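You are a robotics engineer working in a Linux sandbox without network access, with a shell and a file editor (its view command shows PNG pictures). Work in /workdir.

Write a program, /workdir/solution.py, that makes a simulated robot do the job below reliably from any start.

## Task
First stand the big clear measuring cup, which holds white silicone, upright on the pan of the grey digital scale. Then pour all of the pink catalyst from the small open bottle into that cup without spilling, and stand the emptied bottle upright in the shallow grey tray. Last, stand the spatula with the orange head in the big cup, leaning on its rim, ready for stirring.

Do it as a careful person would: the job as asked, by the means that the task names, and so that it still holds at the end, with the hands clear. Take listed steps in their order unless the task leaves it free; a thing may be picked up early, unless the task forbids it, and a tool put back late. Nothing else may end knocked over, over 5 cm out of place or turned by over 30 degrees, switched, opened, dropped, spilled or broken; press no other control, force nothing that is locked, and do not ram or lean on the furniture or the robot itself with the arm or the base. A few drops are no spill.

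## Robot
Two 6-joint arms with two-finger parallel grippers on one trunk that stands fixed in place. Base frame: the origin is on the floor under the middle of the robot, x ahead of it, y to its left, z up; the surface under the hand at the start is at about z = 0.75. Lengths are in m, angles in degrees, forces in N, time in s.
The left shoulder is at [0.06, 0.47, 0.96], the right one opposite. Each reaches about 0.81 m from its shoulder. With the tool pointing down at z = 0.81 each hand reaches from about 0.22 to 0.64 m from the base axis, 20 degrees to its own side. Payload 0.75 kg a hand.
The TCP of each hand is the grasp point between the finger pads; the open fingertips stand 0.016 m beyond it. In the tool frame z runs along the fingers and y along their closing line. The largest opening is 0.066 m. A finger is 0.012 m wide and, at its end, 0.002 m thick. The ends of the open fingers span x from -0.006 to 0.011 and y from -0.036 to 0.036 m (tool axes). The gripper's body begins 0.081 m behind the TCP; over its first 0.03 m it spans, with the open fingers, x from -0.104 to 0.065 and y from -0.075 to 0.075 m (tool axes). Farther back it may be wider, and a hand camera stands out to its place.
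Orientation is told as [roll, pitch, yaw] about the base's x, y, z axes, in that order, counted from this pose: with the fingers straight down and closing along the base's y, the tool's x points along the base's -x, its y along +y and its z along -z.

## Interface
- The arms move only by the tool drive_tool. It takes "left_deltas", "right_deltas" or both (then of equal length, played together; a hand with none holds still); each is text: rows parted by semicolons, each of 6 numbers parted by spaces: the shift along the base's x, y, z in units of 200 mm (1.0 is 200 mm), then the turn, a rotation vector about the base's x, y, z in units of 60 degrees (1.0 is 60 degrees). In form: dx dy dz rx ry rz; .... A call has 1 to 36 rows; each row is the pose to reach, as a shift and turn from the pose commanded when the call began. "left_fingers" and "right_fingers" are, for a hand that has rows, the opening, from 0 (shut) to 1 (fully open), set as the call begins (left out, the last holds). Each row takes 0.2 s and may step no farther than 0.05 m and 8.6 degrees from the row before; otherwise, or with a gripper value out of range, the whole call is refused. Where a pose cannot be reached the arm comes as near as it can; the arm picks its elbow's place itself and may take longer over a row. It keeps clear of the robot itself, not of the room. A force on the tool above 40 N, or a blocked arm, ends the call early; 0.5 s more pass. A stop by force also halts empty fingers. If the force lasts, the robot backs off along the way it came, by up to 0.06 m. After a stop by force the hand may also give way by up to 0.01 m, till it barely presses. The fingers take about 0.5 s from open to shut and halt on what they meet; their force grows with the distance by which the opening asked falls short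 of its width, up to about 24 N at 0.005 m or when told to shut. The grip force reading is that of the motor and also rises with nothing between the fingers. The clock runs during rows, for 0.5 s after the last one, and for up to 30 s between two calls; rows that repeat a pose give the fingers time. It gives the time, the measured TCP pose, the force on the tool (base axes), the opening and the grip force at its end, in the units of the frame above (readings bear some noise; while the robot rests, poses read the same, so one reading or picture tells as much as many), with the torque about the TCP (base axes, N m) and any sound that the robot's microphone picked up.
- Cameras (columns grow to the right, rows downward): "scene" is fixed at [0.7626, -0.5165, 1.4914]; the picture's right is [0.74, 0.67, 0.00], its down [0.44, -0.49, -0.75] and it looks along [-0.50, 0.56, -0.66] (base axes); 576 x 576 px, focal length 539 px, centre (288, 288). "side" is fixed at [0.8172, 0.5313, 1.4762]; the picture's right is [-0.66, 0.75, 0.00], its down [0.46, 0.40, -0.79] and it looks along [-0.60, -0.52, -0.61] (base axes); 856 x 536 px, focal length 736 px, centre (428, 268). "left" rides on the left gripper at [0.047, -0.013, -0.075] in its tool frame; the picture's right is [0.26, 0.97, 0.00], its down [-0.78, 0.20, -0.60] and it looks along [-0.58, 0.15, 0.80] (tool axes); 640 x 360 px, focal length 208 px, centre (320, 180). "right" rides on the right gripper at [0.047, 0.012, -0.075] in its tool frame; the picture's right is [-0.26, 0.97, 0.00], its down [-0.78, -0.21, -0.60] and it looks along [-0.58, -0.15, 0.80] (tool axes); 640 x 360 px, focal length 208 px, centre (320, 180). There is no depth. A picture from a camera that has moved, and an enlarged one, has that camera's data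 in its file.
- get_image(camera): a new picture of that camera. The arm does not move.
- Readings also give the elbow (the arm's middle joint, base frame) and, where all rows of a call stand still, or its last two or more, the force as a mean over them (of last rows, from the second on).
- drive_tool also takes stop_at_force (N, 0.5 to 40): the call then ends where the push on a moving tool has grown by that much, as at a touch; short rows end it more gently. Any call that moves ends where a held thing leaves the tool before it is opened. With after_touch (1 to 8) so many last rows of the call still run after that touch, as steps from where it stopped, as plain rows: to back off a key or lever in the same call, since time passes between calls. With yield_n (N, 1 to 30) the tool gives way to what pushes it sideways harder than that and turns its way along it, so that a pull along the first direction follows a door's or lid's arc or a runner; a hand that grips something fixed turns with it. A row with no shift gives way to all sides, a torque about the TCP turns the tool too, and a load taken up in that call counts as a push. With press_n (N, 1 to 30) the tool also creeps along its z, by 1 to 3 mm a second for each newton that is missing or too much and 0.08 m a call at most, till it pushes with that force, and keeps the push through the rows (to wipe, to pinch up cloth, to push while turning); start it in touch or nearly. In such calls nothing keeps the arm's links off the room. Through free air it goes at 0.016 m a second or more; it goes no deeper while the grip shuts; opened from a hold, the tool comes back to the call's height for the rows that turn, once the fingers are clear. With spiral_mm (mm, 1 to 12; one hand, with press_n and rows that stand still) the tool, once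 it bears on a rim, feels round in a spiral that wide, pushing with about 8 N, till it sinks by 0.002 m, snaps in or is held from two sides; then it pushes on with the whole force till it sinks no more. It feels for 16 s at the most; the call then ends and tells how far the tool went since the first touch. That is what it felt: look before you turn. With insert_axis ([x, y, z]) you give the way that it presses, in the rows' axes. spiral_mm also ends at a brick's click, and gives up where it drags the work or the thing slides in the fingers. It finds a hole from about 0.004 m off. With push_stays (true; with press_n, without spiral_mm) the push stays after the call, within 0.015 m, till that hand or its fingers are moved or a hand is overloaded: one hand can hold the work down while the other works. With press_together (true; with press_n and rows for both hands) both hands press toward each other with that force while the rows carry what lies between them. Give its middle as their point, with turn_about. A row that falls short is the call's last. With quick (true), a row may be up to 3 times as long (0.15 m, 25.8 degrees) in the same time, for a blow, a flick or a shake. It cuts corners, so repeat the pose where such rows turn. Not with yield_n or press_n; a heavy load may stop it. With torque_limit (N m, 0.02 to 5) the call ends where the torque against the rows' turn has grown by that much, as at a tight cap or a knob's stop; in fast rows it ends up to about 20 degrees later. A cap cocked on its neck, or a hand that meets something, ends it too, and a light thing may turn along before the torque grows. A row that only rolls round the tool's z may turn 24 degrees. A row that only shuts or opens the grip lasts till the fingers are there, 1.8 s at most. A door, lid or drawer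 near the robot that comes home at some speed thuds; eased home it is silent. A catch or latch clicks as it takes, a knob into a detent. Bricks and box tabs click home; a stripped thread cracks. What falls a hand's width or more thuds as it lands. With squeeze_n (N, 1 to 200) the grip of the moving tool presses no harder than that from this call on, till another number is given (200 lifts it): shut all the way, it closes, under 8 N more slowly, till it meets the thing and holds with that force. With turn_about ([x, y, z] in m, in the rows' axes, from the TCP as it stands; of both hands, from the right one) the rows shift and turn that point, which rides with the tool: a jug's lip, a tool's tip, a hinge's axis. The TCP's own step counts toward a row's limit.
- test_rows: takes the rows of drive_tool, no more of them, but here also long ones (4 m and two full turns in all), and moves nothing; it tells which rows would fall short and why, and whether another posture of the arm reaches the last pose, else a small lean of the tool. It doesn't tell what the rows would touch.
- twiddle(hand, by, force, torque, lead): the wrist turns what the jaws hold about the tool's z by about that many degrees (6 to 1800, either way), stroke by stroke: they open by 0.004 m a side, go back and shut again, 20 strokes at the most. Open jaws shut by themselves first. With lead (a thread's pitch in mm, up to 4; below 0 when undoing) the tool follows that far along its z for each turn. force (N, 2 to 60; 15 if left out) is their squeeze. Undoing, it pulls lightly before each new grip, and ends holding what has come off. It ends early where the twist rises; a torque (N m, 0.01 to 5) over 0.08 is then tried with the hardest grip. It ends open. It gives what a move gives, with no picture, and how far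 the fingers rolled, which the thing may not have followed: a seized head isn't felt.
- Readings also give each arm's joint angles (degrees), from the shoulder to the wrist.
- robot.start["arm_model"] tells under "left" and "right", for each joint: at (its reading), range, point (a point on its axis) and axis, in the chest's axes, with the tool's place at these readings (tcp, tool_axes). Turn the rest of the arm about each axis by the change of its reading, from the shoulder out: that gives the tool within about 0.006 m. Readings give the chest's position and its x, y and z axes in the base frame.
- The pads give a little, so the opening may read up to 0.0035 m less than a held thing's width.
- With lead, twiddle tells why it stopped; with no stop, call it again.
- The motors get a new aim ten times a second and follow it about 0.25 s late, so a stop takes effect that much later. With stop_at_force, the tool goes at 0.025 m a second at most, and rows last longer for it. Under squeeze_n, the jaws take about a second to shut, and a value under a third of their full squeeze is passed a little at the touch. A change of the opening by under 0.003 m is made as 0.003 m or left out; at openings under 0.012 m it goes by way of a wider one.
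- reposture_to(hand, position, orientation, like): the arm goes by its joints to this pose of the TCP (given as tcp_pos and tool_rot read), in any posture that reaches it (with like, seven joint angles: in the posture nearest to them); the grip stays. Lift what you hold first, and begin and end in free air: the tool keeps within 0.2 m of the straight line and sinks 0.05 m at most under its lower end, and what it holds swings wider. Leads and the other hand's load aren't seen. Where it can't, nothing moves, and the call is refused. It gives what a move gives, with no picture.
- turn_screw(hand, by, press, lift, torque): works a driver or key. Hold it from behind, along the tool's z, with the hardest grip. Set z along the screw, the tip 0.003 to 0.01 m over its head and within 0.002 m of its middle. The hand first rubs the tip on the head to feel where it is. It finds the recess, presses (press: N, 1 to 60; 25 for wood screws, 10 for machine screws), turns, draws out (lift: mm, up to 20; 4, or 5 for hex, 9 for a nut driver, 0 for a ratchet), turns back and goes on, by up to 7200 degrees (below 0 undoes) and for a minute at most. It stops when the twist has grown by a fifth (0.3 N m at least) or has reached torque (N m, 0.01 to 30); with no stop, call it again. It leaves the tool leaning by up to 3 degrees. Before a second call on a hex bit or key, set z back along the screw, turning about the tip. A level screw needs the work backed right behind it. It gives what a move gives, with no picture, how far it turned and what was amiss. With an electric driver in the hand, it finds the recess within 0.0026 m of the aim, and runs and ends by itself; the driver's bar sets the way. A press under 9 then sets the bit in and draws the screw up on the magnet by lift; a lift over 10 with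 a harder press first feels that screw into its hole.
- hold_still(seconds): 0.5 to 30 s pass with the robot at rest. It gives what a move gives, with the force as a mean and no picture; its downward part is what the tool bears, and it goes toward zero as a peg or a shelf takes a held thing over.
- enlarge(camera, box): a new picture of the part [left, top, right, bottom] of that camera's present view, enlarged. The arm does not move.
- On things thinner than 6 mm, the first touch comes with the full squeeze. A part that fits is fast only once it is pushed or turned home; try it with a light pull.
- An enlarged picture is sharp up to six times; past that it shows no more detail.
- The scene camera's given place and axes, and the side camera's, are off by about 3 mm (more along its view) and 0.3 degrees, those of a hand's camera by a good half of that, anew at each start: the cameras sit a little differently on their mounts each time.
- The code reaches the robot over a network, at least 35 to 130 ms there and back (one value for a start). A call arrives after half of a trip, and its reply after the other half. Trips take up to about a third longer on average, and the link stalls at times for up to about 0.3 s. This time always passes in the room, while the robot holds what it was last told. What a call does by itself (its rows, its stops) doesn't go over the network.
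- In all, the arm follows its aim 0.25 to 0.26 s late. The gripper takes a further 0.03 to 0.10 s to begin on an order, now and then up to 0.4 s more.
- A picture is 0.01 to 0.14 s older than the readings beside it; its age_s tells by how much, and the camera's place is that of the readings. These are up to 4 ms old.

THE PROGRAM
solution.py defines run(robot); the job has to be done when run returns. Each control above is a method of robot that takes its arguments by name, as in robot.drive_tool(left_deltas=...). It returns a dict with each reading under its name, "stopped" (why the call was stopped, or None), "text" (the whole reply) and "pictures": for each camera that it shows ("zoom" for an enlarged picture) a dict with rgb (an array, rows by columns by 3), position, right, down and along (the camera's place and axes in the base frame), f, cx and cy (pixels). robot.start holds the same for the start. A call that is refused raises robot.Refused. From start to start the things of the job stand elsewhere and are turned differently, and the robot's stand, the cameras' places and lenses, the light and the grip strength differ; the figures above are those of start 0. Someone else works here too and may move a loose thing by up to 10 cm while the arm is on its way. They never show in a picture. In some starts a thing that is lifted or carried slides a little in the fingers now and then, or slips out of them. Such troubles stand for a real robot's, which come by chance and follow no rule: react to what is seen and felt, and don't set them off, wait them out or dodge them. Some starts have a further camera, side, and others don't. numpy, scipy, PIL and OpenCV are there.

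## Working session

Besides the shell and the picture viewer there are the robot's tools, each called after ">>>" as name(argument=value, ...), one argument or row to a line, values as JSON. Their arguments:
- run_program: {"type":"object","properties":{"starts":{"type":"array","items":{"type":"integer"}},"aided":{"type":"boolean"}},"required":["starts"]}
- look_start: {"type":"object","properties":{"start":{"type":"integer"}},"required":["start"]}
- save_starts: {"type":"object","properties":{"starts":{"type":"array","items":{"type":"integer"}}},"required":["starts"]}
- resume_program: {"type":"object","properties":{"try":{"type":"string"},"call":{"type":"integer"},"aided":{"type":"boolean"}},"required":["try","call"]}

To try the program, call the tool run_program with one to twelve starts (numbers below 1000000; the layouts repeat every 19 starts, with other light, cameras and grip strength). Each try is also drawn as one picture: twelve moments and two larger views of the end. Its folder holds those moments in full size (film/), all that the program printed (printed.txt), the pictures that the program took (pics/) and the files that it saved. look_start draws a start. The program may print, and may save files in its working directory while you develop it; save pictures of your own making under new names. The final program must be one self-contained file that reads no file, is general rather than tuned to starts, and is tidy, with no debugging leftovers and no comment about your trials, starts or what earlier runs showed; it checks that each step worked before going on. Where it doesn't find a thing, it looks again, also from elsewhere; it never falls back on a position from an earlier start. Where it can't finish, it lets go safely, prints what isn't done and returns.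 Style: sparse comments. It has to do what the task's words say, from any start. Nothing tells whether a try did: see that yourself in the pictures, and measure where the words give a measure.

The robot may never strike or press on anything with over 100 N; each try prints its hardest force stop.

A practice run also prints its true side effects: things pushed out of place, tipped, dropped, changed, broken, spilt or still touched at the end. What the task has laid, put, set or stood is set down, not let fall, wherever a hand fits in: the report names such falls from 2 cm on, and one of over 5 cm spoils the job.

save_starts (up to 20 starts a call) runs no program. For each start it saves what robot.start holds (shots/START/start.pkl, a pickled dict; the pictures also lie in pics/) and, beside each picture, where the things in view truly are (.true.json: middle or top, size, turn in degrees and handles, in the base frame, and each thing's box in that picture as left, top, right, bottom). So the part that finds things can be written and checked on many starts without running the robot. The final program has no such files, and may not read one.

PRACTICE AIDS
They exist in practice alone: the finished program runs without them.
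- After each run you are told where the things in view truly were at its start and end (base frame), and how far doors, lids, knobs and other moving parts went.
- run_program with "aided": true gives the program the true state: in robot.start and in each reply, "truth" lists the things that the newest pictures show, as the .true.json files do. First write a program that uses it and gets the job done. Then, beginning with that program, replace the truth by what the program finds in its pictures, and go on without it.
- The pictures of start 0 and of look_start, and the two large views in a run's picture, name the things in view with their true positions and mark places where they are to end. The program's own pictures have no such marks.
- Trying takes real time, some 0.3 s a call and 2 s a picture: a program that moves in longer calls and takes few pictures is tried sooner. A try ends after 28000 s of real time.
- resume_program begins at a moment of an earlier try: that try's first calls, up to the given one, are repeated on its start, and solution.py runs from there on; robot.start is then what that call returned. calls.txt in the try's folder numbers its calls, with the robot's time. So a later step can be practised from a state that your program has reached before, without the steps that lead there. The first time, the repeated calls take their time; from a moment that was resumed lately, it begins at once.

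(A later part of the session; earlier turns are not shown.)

View /workdir/my/sc0.png

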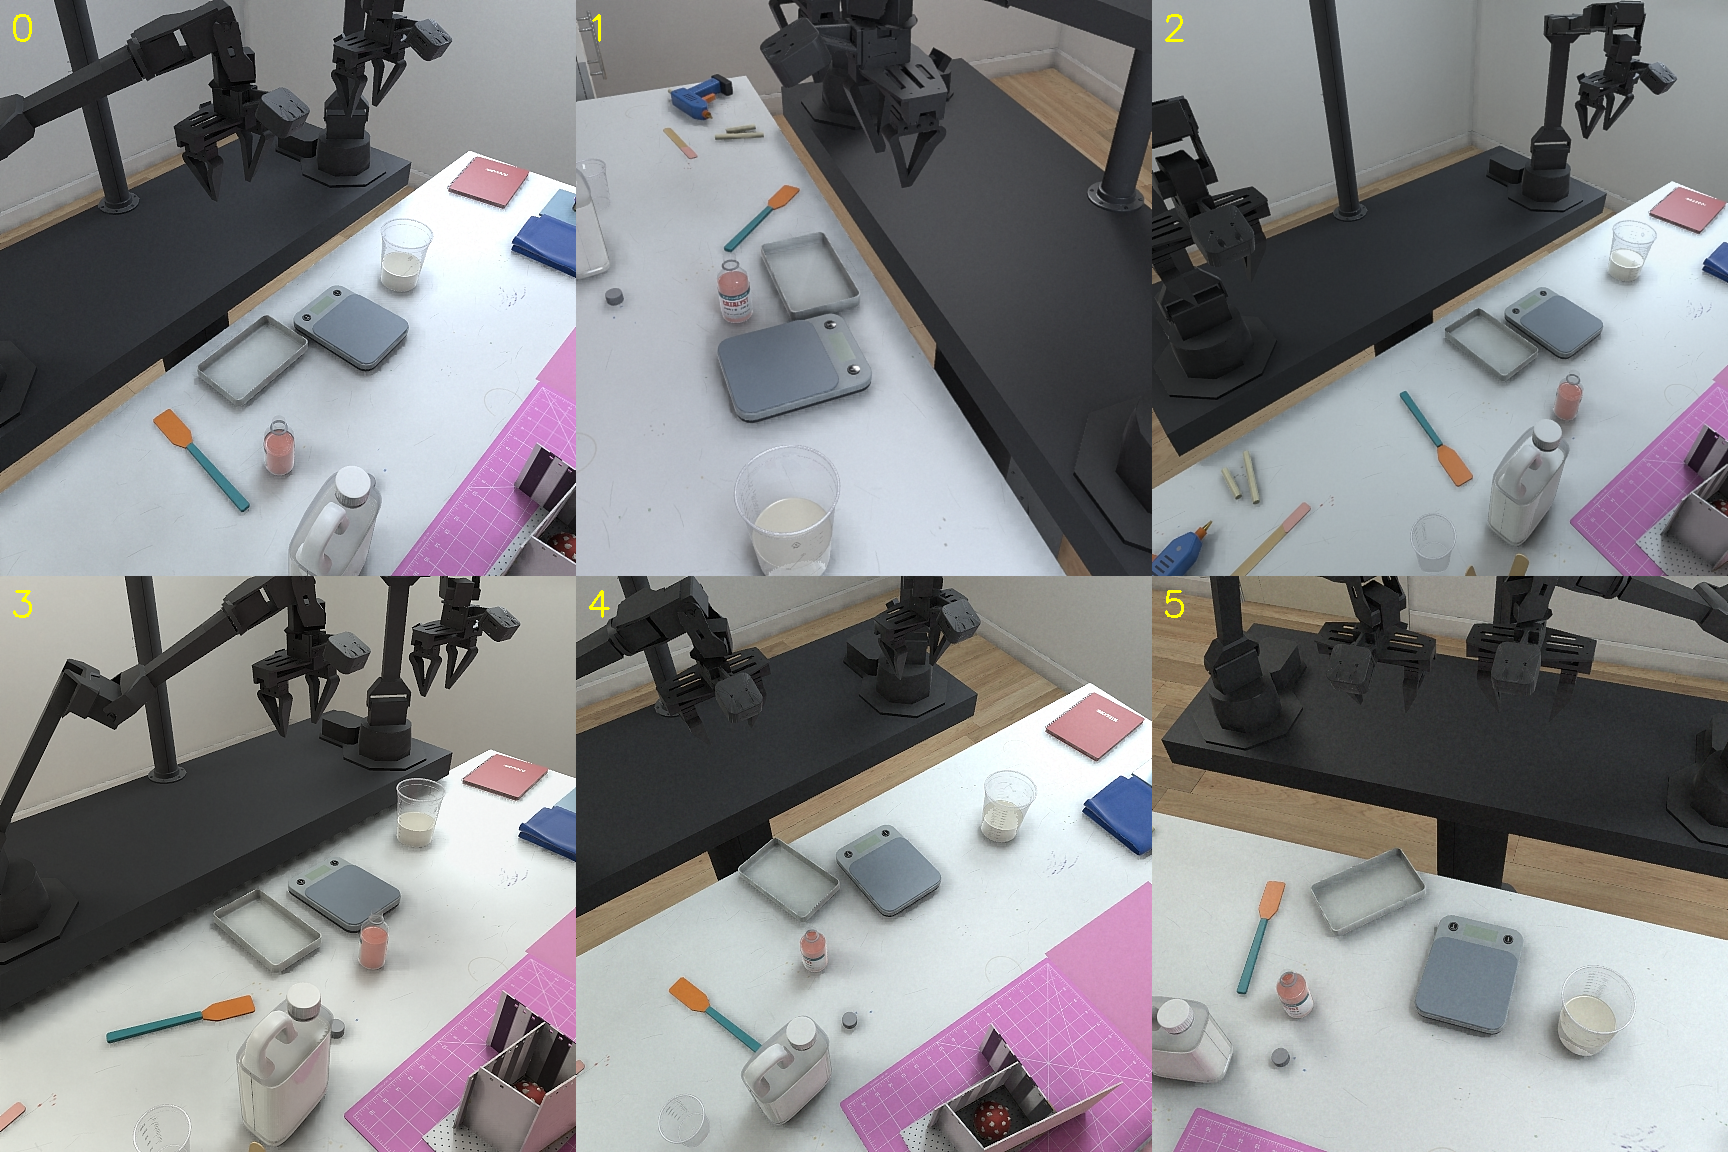

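View /workdir/my/sc1.png

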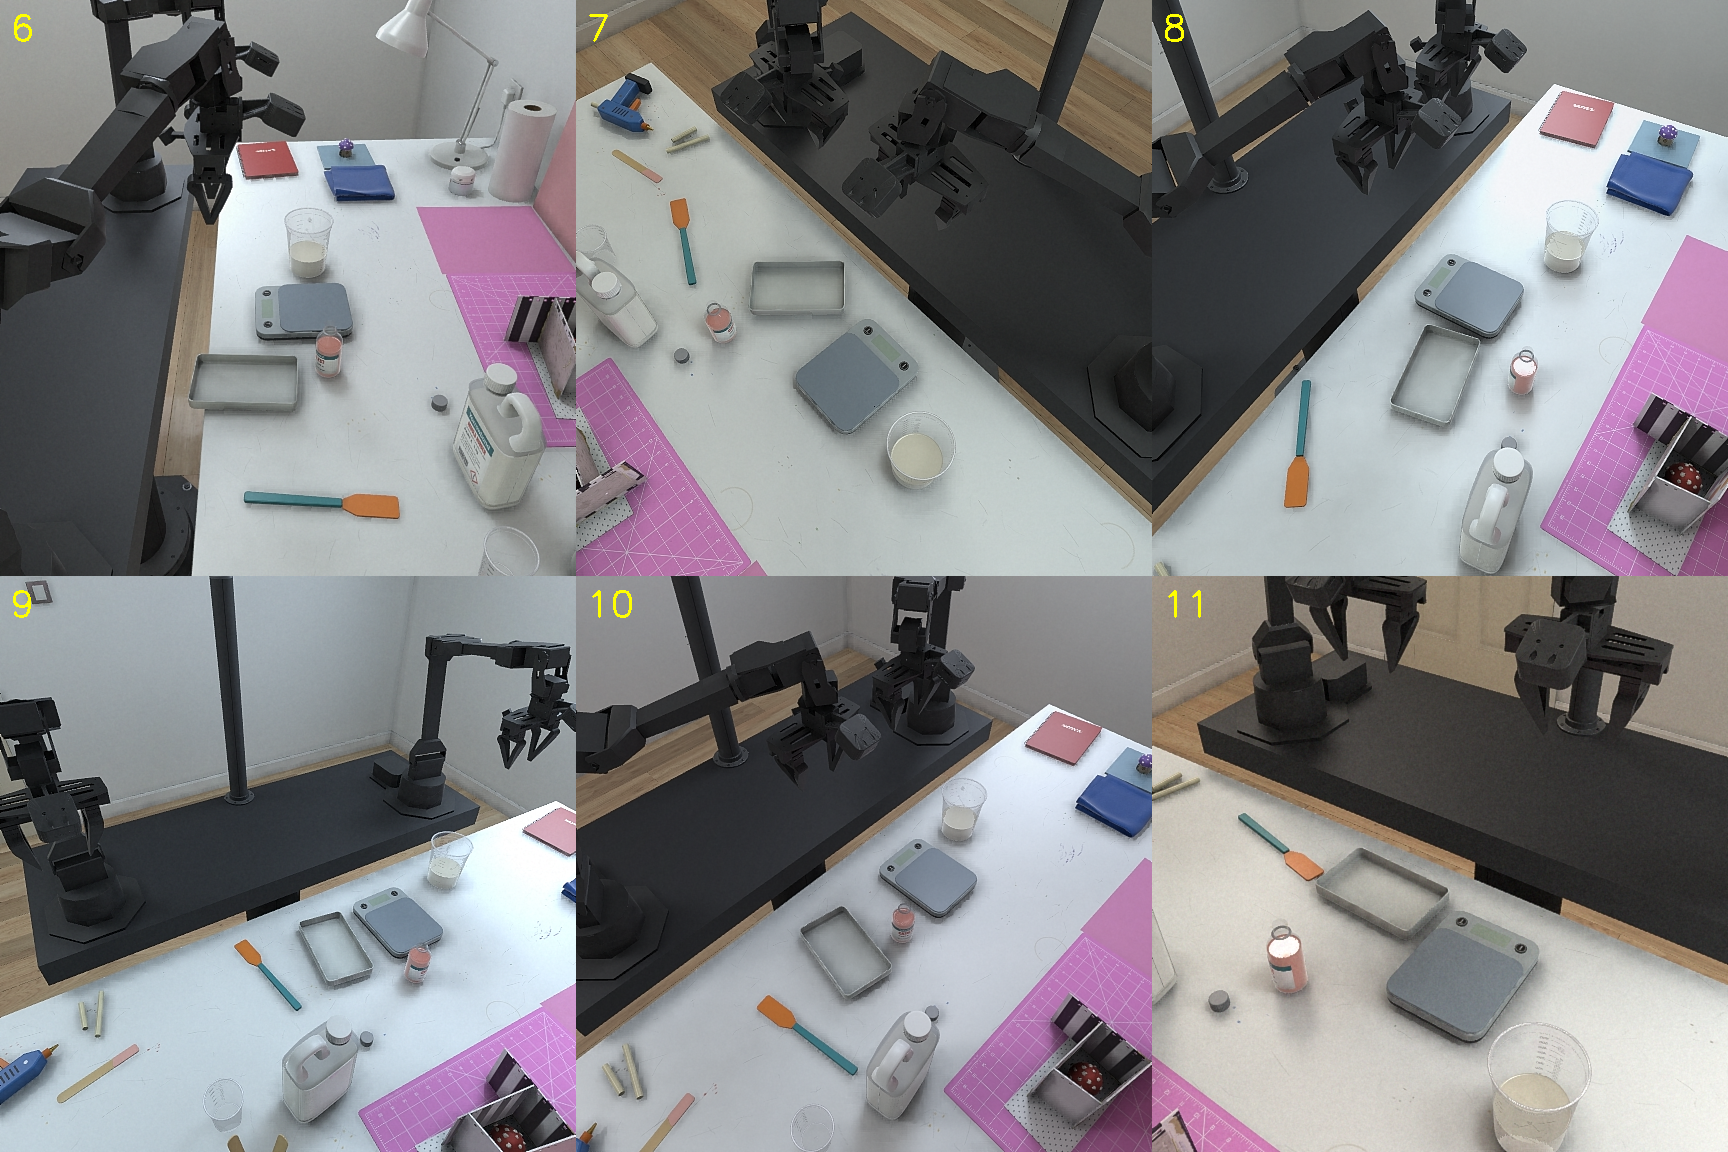

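View /workdir/my/sc2.png

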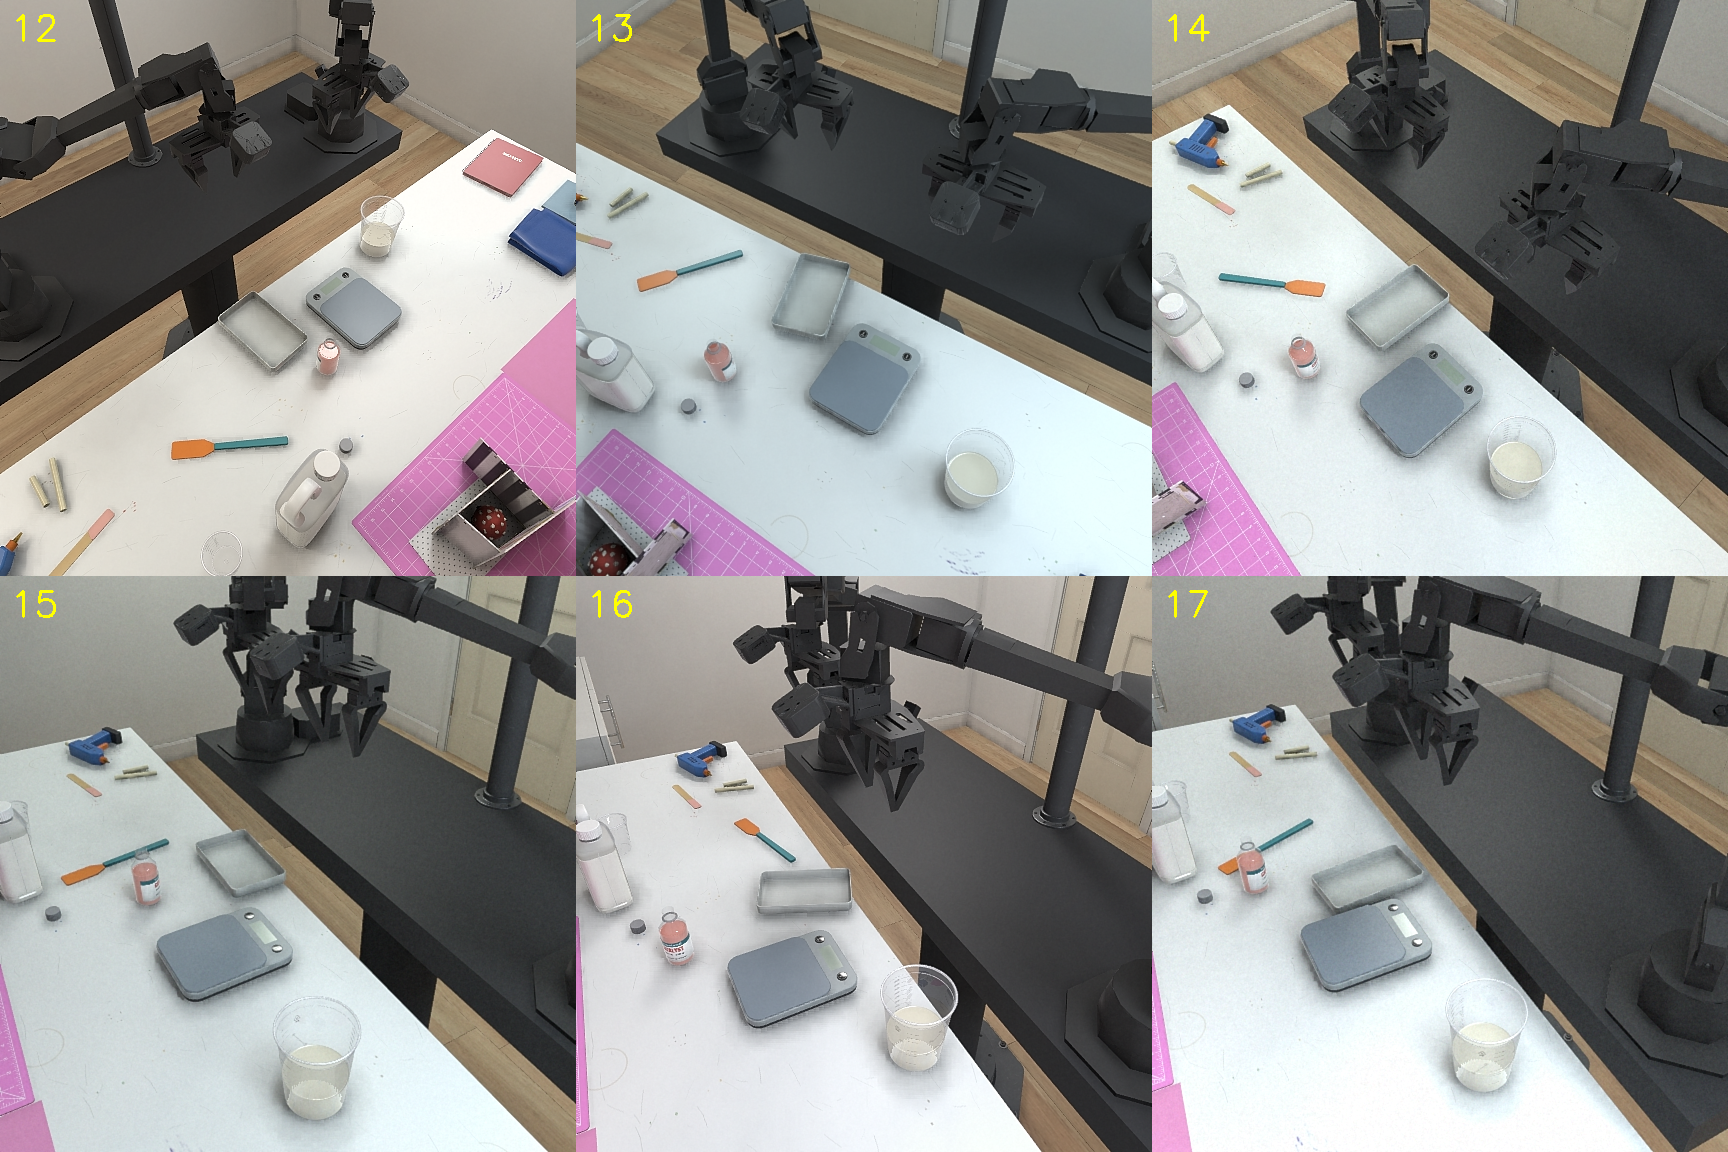

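```bash
cd /workdir; cat > solution.py <<'E'
import numpy as np, pickle, os, time
def proj(p,X):
    d=np.asarray(X,float)-p['position']
    z=d@p['along']
    return np.array([p['cx']+p['f']*(d@p['right'])/z,p['cy']+p['f']*(d@p['down'])/z]), z
def run(robot):
    s=robot.start
    print(os.getcwd(), os.listdir('.'), [m for m in dir(robot) if not m.startswith('_')])
    print(s['truth'])
    tr={t['name']:t for t in s['truth']} if isinstance(s['truth'],list) else s['truth']
    log=[]
    for cam in ('scene','side'):
        p=s['pictures'][cam]
        for n,sz in (('big measuring cup',.09),('catalyst bottle',.07),('drying tray',.11),('mixing spatula',.12),('digital scale',.125)):
            uv,z=proj(p,tr[n]['centre']); h=sz*p['f']/z
            box=[int(uv[0]-h),int(uv[1]-h),int(uv[0]+h),int(uv[1]+h)]
            t0=time.time()
            try:
                r=robot.enlarge(camera=cam,box=box)
            except robot.Refused as e:
                print('refused',box,e); continue
            print(cam,n,box,time.time()-t0,list(r.keys()),r['text'],{k:(v if k!='rgb' else v.shape) for k,v in r['pictures']['zoom'].items()})
            log.append((cam,n,r))
    r=robot.get_image(camera='left'); print(r['text'],list(r))
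    t0=time.time()
    r=robot.drive_tool(left_deltas='0.1 0 0 0 0 0; 0.2 0 -0.1 0 0 0; 0.3 0 -0.2 0 0 0',left_fingers=0.5)
    print(time.time()-t0,r['text'],list(r),list(r['pictures']))
    r=robot.hold_still(seconds=1); print(r['text'])
    r=robot.test_rows(right_deltas='1 1 0 0 -1.5 0; 3 3 0 0 -1.5 0'); print(r['text'],list(r))
    pickle.dump(log,open('log.pkl','wb'))
E
```

```text
(no output)
```

>>> run_program(
  starts=[0],
  aided=true,
)

```text
start 0: the program ran to its end; ended at 4 s after 14 calls; force stops 0; side effects: none; picture: runs/002_start0/film.png
truly, at the start (base frame, m): big measuring cup middle [0.358, 0.287, 0.811], turned -55.0 degrees; scale pan top [0.392, 0.1, 0.775], turned -88.0 degrees; catalyst bottle middle [0.46, -0.197, 0.804], turned -126.0 degrees; drying tray middle [0.29, -0.08, 0.761], turned -90.0 degrees; mixing spatula middle [0.366, -0.273, 0.754], turned 175.0 degrees; scale tare key middle [0.301, 0.053, 0.772], slid to -0.0 (shut 0.0, open 0.002); scale power key middle [0.301, 0.147, 0.772], slid to -0.0 (shut 0.0, open 0.002); digital scale middle [0.37, 0.1, 0.762], turned -90.0 degrees; silicone can cap middle [0.61, -0.236, 0.92], turned -82.0 degrees
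truly, at the end (base frame, m): big measuring cup middle [0.358, 0.287, 0.811], turned -55.0 degrees; scale pan top [0.392, 0.1, 0.775], turned -88.0 degrees; catalyst bottle middle [0.46, -0.197, 0.804], turned -126.0 degrees; drying tray middle [0.29, -0.08, 0.761], turned -90.0 degrees; mixing spatula middle [0.366, -0.273, 0.754], turned 175.0 degrees; scale power key middle [0.301, 0.147, 0.772], slid to -0.0 (shut 0.0, open 0.002); digital scale middle [0.37, 0.1, 0.762], turned -90.0 degrees; scale tare key middle [0.301, 0.053, 0.772], slid to -0.0 (shut 0.0, open 0.002); silicone can cap middle [0.61, -0.236, 0.92], turned -82.0 degrees
truly, parts that move: scale tare key slides from 0 (shut) to 2 (open) mm: -0 at the start, -0 to -0 on the way, -0 at the end; scale power key slides from 0 (shut) to 2 (open) mm: -0 at the start, -0 to -0 on the way, -0 at the end
ay([0.8172, 0.5313, 1.4762]), 'right': array([-0.6581,  0.7529,  0.    ]), 'down': array([ 0.4575,  0.3999, -0.7942]), 'along': array([-0.598 , -0.5227, -0.6077]), 'f': 1983.3, 'cx': 494.0, 'cy': -137.4, 'age_s': 0.024, 'rgb': (536, 856, 3)}
taken ['stopped', 'text', 'taken', 'truth', 'pictures']
0.9923396110534668 t: 2.2
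left_tcp_pos: [0.359, 0.1865, 1.1148]
left_tool_rot: [0.1, -0.1, 0.0]
left_contact_force: [2.4, -2.4, 8.2]
left_moment: [0.24, 0.23, 0.04]
left_gripper_width: 0.033
left_finger_force: 0.1
left_joint angles: [43.5, 12.1, 0.0, 63.6, -0.1, 104.3, 43.4]
left_elbow: [0.148, 0.387, 1.2411]
right_tcp_pos: [0.2762, -0.0877, 1.1169]
right_tool_rot: [-0.6, 0.4, 0.1]
right_contact_force: [-1.6, -2.4, -3.1]
right_moment: [0.29, -0.23, -0.05]
right_gripper_width: 0.066
right_finger_force: 0.1
right_joint angles: [60.5, 19.7, 0.0, 52.0, 0.1, 109.1, 60.3]
right_elbow: [0.1368, -0.3332, 1.2219]
left joints allow a turn about the tool's z of: [210.0, -130.0]
chest position: [0.0, -0.0, 0.96]
chest axes: [[1.0, 0.0, 0.0], [0.0, 1.0, 0.0], [0.0, 0.0, 1.0]] ['stopped', 'text', 't', 'left_tcp_pos', 'left_tool_rot', 'left_contact_force', 'left_moment', 'left_gripper_width', 'left_finger_force', 'left_joint angles', 'left_elbow', 'right_tcp_pos', 'right_tool_rot', 'right_contact_force', 'right_moment', 'right_gripper_width', 'right_finger_force', 'right_joint angles', 'right_elbow', "left joints allow a turn about the tool's z of", 'chest position', 'chest axes', 'truth', 'pictures'] []
t: 3.8
left_tcp_pos: [0.3595, 0.1865, 1.1137]
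left_tool_rot: [0.1, 0.0, -0.1]
left_contact_force: [0.8, -1.5, 7.5]
left_mean force: [2.04, -3.02, 7.74]
left_moment: [0.26, 0.18, 0.04]
left_gripper_width: 0.033
left_finger_force: 0.1
left_joint angles: [43.5, 12.2, 0.0, 63.7, -0.1, 104.2, 43.3]
left_elbow: [0.148, 0.386, 1.241]
right_tcp_pos: [0.2762, -0.0877, 1.1169]
right_tool_rot: [-0.6, 0.4, 0.1]
right_contact_force: [-1.3, -2.1, -2.5]
right_mean force: [-1.77, -2.38, -2.73]
right_moment: [0.28, -0.22, -0.03]
right_gripper_width: 0.066
right_finger_force: 0.1
right_joint angles: [60.5, 19.7, 0.0, 52.0, 0.1, 109.1, 60.3]
right_elbow: [0.1368, -0.3332, 1.2219]
chest position: [0.0, -0.0, 0.96]
chest axes: [[1.0, 0.0, 0.0], [0.0, 1.0, 0.0], [0.0, 0.0, 1.0]]
right hand would fall short: row 1, 2 (row 1: the arm is stretched; short by 0.076 m and 24.0 degrees; no clear posture reaches the last pose from here) ['stopped', 'text', 'right hand would fall short', 'truth', 'pictures']
```

```bash
cd /workdir; ls -R runs | head -60; cat runs/002_start0/calls.txt; cut -c1-700 runs/002_start0/printed.txt | head -20
```

```text
runs:
002_start0

runs/002_start0:
calls.txt
film
film.png
log.pkl
pics
printed.txt
solution.py

runs/002_start0/film:
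00_0s.png
01_0s.png
02_0s.png
03_0s.png
04_0s.png
05_0s.png
06_4s.png
07_4s.png
08_4s.png
09_4s.png
10_4s.png
11_4s.png

runs/002_start0/pics:
000_left.json
000_left.png
000_right.json
000_right.png
000_scene.json
000_scene.png
000_side.json
000_side.png
001_zoom.json
001_zoom.png
002_zoom.json
002_zoom.png
003_zoom.json
003_zoom.png
004_zoom.json
004_zoom.png
005_zoom.json
005_zoom.png
006_zoom.json
006_zoom.png
007_zoom.json
007_zoom.png
008_zoom.json
008_zoom.png
009_zoom.json
009_zoom.png
010_left.json
010_left.png
1 0.1 s enlarge
2 0.2 s enlarge
3 0.3 s enlarge
4 0.4 s enlarge
5 0.5 s enlarge
6 0.6 s enlarge
7 0.7 s enlarge
8 0.8 s enlarge
9 0.9 s enlarge
10 1.0 s get_image
11 2.2 s drive_tool
12 3.8 s hold_still
13 3.9 s test_rows
/workdir/runs/002_start0 ['.link', 'solution.py', 'printed.txt', 'pics'] ['Refused', 'start']
[{'name': 'big measuring cup', 'centre': [0.358, 0.287, 0.811], 'size': [0.098, 0.098, 0.122], 'yaw': -55.0, 'tilt': 0, 'foot_top_z': [0.75, 0.872]}, {'name': 'scale pan', 'top': [0.392, 0.1, 0.775], 'size': [0.124, 0.12], 'yaw': -88.0}, {'name': 'catalyst bottle', 'centre': [0.46, -0.197, 0.804], 'size': [0.045, 0.045, 0.108], 'yaw': -126.0, 'tilt': 0, 'foot_top_z': [0.75, 0.858]}, {'name': 'drying tray', 'centre': [0.29, -0.08, 0.761], 'size': [0.18, 0.11, 0.022], 'yaw': -90.0, 'tilt': 0, 'foot_top_z': [0.75, 0.772]}, {'name': 'mixing spatula', 'centre': [0.366, -0.273, 0.754], 'size': [0.22, 0.034, 0.008], 'yaw': 175.0, 'tilt': 0, 'foot_top_z': [0.75, 0.758]}, {'name': 'scale tare key', '
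scene big measuring cup [359, 213, 447, 301] 1.0707879066467285 ['stopped', 'text', '6.55 times; it has an f, cx and cy of its own', 'truth', 'pictures'] 6.55 times; it has an f, cx and cy of its own {'position': array([ 0.7626, -0.5165,  1.4914]), 'right': array([0.7444, 0.6677, 0.    ]), 'down': array([ 0.4407, -0.4913, -0.7512]), 'along': array([-0.5016,  0.5592, -0.66  ]), 'f': 3526.1, 'cx': -464.7, 'cy': 490.9, 'age_s': 0.047, 'rgb': (576, 576, 3)}
scene catalyst bottle [231, 395, 327, 491] 0.6122074127197266 ['stopped', 'text', '6.00 times; it has an f, cx and cy of its own', 'truth', 'pictures'] 6.00 times; it has an f, cx and cy of its own {'position': array([ 0.7626, -0.5165,  1.4914]), 'right': array([0.7444, 0.6677, 0.    ]), 'down': array([ 0.4407, -0.4913, -0.7512]), 'along': array([-0.5016,  0.5592, -0.66  ]), 'f': 3232.3, 'cx': 342.0, 'cy': -642.0, 'age_s': 0.037, 'rgb': (576, 576, 3)}
scene drying tray [192, 296, 315, 419] 0.5841553211212158 ['stopped', 'text', '4.68 times; it has an f, cx and cy of its own', 'truth', 'pictures'] 4.68 times; it has an f, cx and cy of its own {'position': array([ 0.7626, -0.5165,  1.4914]), 'right': array([0.7444, 0.6677, 0.    ]), 'down': array([ 0.4407, -0.4913, -0.7512]), 'along': array([-0.5016,  0.5592, -0.66  ]), 'f': 2522.8, 'cx': 449.6, 'cy': -37.5, 'age_s': 0.028, 'rgb': (576, 576, 3)}
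scene mixing spatula [122, 379, 279, 536] 0.6510295867919922 ['stopped', 'text', '3.67 times; it has an f, cx and cy of its own', 'truth', 'pictures'] 3.67 times; it has an f, cx and cy of its own {'position': array([ 0.7626, -0.5165,  1.4914]), 'right': array([0.7444, 0.6677, 0.    ]), 'down': array([ 0.4407, -0.4913, -0.7512]), 'along': array([-0.5016,  0.5592, -0.66  ]), 'f': 1976.4, 'cx': 609.0, 'cy': -333.9, 'age_s': 0.051, 'rgb': (576, 576, 3)}
scene digital scale [285, 260, 416, 391] 0.6427881717681885 ['stopped', 'text', '4.40 times; it has an f, cx and cy of its own', 'truth', 'pictures'] 4.40 times; it has an f, cx and cy of its own {'position': array([ 0.7626, -0.5165,  1.4914]), 'right': array([0.7444, 0.6677, 0.    ]), 'down': array([ 0.4407, -0.4913, -0.7512]), 'along': array([-0.5016,  0.5592, -0.66  ]), 'f': 2368.7, 'cx': 13.2, 'cy': 123.1, 'age_s': 0.042, 'rgb': (576, 576, 3)}
refused [453, 387, 618, 551] 551 is not a number from 0 to 536
side catalyst bottle [146, 274, 249, 377] 0.8889760971069336 ['stopped', 'text', '5.20 times; it has an f, cx and cy of its own', 'truth', 'pictures'] 5.20 times; it has an f, cx and cy of its own {'position': array([0.8172, 0.5313, 1.4762]), 'right': array([-0.6581,  0.7529,  0.    ]), 'down': array([ 0.4575,  0.3999, -0.7942]), 'along': array([-0.598 , -0.5227, -0.6077]), 'f': 3831.7, 'cx': 1627.5, 'cy': -31.2, 'age_s': 0.043, 'rgb': (536, 856, 3)}
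side drying tray [274, 248, 425, 400] 0.7630891799926758 ['stopped', 'text', '3.53 times; it has an f, cx and cy of its own', 'truth', 'pictures'] 3.53 times; it has an f, cx and cy of its own {'position': array([0.8172, 0.5313, 1.4762]), 'right': array([-0.6581,  0.7529,  0.    ]), 'down': array([ 0.4575,  0.3999, -0.7942]), 'along': array([-0.598 , -0.5227, -0.6077]), 'f': 2596.5, 'cx': 704.8, 'cy': 70.5, 'age_s': 0.033, 'rgb': (536, 856, 3)}
side mixing spatula [148, 219, 304, 375] 0.7205977439880371 ['stopped', 'text', '3.44 times; it has an f, cx and cy of its own', 'truth', 'pictures'] 3.44 times; it has an f, cx and cy of its own {'position': array([0.8172, 0.5313, 1.4762]), 'right': array([-0.6581,  0.7529,  0.    ]), 'down': array([ 0.4575,  0.3999, -0.7942]), 'along': array([-0.598 , -0.5227, -0.6077]), 'f': 2529.9, 'cx': 1122.1, 'cy': 168.4, 'age_s': 0.033, 'rgb': (536, 856, 3)}
side digital scale [304, 319, 503, 518] 0.7947409152984619 ['stopped', 'text', '2.69 times; it has an f, cx and cy of its own', 'truth', 'pictures'] 2.69 times; it has an f, cx and cy of its own {'position': array([0.8172, 0.5313, 1.4762]), 'right': array([-0.6581,  0.7529,  0.    ]), 'down': array([ 0.4575,  0.3999, -0.7942]), 'along': array([-0.598 , -0.5227, -0.6077]), 'f': 1983.3, 'cx': 494.0, 'cy': -137.4, 'age_s': 0.024, 'rgb': (536, 856, 3)}
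taken ['stopped', 'text', 'taken', 'truth', 'pictures']
0.9923396110534668 t: 2.2
left_tcp_pos: [0.359, 0.1865, 1.1148]
left_tool_rot: [0.1, -0.1, 0.0]
left_contact_force: [2.4, -2.4, 8.2]
left_moment: [0.24, 0.23, 0.04]
left_gripper_width: 0.033
left_finger_force: 0.1
```

```bash
cd /workdir/runs/002_start0/pics; python3 -c "
import cv2,numpy as np
ims=[cv2.imread(f'00{i}_zoom.png') for i in range(1,7)]
ims[5]=cv2.resize(ims[5][:,160:696],(576,576))
cv2.imwrite('/workdir/my/z.png',np.vstack([np.hstack(ims[:3]),np.hstack(ims[3:])]))"
```

```text
(no output)
```

View /workdir/my/z.png

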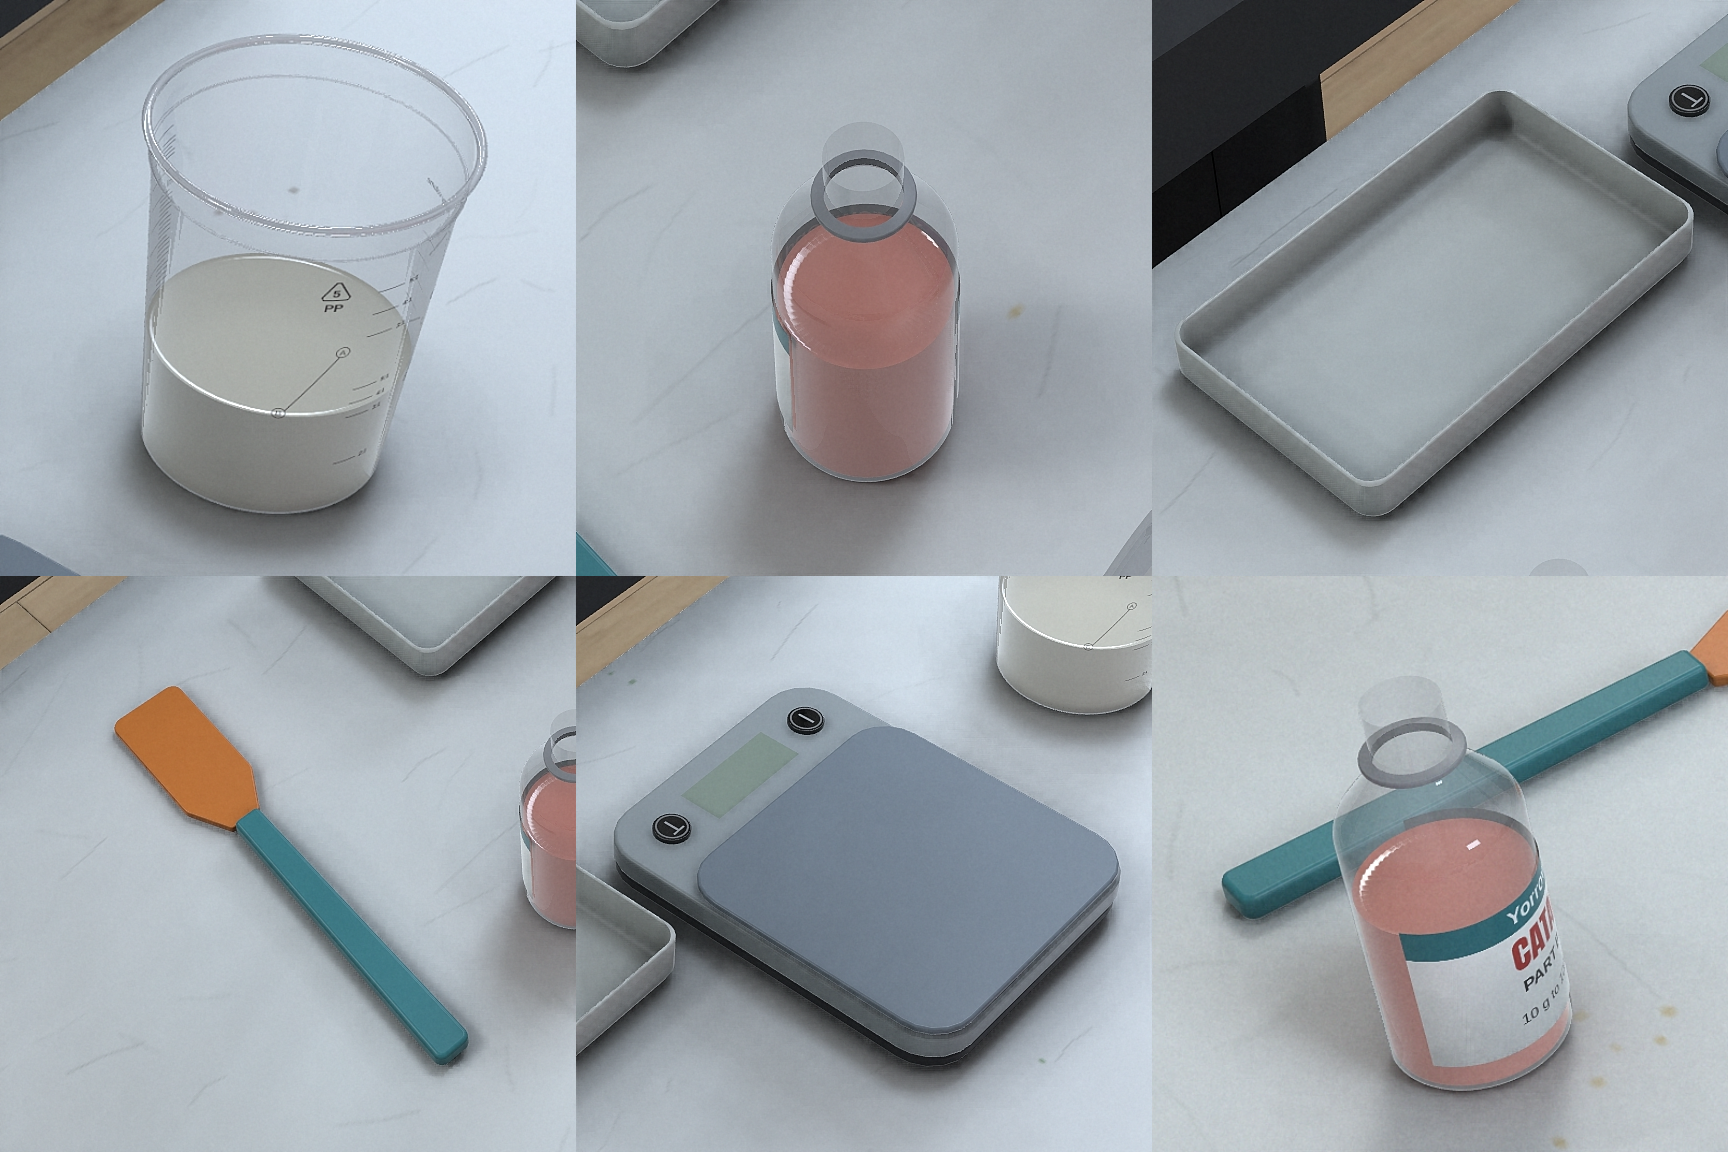

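>>> save_starts(
  starts=[19,20,21,22,23,24,25,26,27,28,29,30,31,32,33,34,35,36,37,38],
)

```text
shots/19: start.pkl, pics/000_scene.true.json, pics/000_right.true.json, pics/000_left.true.json, pics/000_side.true.json
shots/20: start.pkl, pics/000_scene.true.json, pics/000_right.true.json, pics/000_left.true.json, pics/000_side.true.json
shots/21: start.pkl, pics/000_scene.true.json, pics/000_right.true.json, pics/000_left.true.json, pics/000_side.true.json
shots/22: start.pkl, pics/000_scene.true.json, pics/000_right.true.json, pics/000_left.true.json, pics/000_side.true.json
shots/23: start.pkl, pics/000_scene.true.json, pics/000_right.true.json, pics/000_left.true.json, pics/000_side.true.json
shots/24: start.pkl, pics/000_scene.true.json, pics/000_right.true.json, pics/000_left.true.json, pics/000_side.true.json
shots/25: start.pkl, pics/000_scene.true.json, pics/000_right.true.json, pics/000_left.true.json, pics/000_side.true.json
shots/26: start.pkl, pics/000_scene.true.json, pics/000_right.true.json, pics/000_left.true.json, pics/000_side.true.json
shots/27: start.pkl, pics/000_scene.true.json, pics/000_right.true.json, pics/000_left.true.json, pics/000_side.true.json
shots/28: start.pkl, pics/000_scene.true.json, pics/000_right.true.json, pics/000_left.true.json, pics/000_side.true.json
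shots/29: start.pkl, pics/000_scene.true.json, pics/000_right.true.json, pics/000_left.true.json, pics/000_side.true.json
shots/30: start.pkl, pics/000_scene.true.json, pics/000_right.true.json, pics/000_left.true.json, pics/000_side.true.json
shots/31: start.pkl, pics/000_scene.true.json, pics/000_right.true.json, pics/000_left.true.json, pics/000_side.true.json
shots/32: start.pkl, pics/000_scene.true.json, pics/000_right.true.json, pics/000_left.true.json, pics/000_side.true.json
shots/33: start.pkl, pics/000_scene.true.json, pics/000_right.true.json, pics/000_left.true.json, pics/000_side.true.json
shots/34: start.pkl, pics/000_scene.true.json, pics/000_right.true.json, pics/000_left.true.json, pics/000_side.true.json
shots/35: start.pkl, pics/000_scene.true.json, pics/000_right.true.json, pics/000_left.true.json, pics/000_side.true.json
shots/36: start.pkl, pics/000_scene.true.json, pics/000_right.true.json, pics/000_left.true.json, pics/000_side.true.json
shots/37: start.pkl, pics/000_scene.true.json, pics/000_right.true.json, pics/000_left.true.json, pics/000_side.true.json
shots/38: start.pkl, pics/000_scene.true.json, pics/000_right.true.json, pics/000_left.true.json, pics/000_side.true.json
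```

>>> save_starts(
  starts=[1001,1002,1003,1004,1005,1006,1007,1008,1009,1010,1011,1012,1013,1014,1015,1016,1017,1018,1019,1020],
)

```text
shots/1001: start.pkl, pics/000_scene.true.json, pics/000_right.true.json, pics/000_left.true.json, pics/000_side.true.json
shots/1002: start.pkl, pics/000_scene.true.json, pics/000_right.true.json, pics/000_left.true.json, pics/000_side.true.json
shots/1003: start.pkl, pics/000_scene.true.json, pics/000_right.true.json, pics/000_left.true.json, pics/000_side.true.json
shots/1004: start.pkl, pics/000_scene.true.json, pics/000_right.true.json, pics/000_left.true.json, pics/000_side.true.json
shots/1005: start.pkl, pics/000_scene.true.json, pics/000_right.true.json, pics/000_left.true.json, pics/000_side.true.json
shots/1006: start.pkl, pics/000_scene.true.json, pics/000_right.true.json, pics/000_left.true.json, pics/000_side.true.json
shots/1007: start.pkl, pics/000_scene.true.json, pics/000_right.true.json, pics/000_left.true.json, pics/000_side.true.json
shots/1008: start.pkl, pics/000_scene.true.json, pics/000_right.true.json, pics/000_left.true.json, pics/000_side.true.json
shots/1009: start.pkl, pics/000_scene.true.json, pics/000_right.true.json, pics/000_left.true.json, pics/000_side.true.json
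shots/1010: start.pkl, pics/000_scene.true.json, pics/000_right.true.json, pics/000_left.true.json, pics/000_side.true.json
shots/1011: start.pkl, pics/000_scene.true.json, pics/000_right.true.json, pics/000_left.true.json, pics/000_side.true.json
shots/1012: start.pkl, pics/000_scene.true.json, pics/000_right.true.json, pics/000_left.true.json, pics/000_side.true.json
shots/1013: start.pkl, pics/000_scene.true.json, pics/000_right.true.json, pics/000_left.true.json, pics/000_side.true.json
shots/1014: start.pkl, pics/000_scene.true.json, pics/000_right.true.json, pics/000_left.true.json, pics/000_side.true.json
shots/1015: start.pkl, pics/000_scene.true.json, pics/000_right.true.json, pics/000_left.true.json, pics/000_side.true.json
shots/1016: start.pkl, pics/000_scene.true.json, pics/000_right.true.json, pics/000_left.true.json, pics/000_side.true.json
shots/1017: start.pkl, pics/000_scene.true.json, pics/000_right.true.json, pics/000_left.true.json, pics/000_side.true.json
shots/1018: start.pkl, pics/000_scene.true.json, pics/000_right.true.json, pics/000_left.true.json, pics/000_side.true.json
shots/1019: start.pkl, pics/000_scene.true.json, pics/000_right.true.json, pics/000_left.true.json, pics/000_side.true.json
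shots/1020: start.pkl, pics/000_scene.true.json, pics/000_right.true.json, pics/000_left.true.json, pics/000_side.true.json
```

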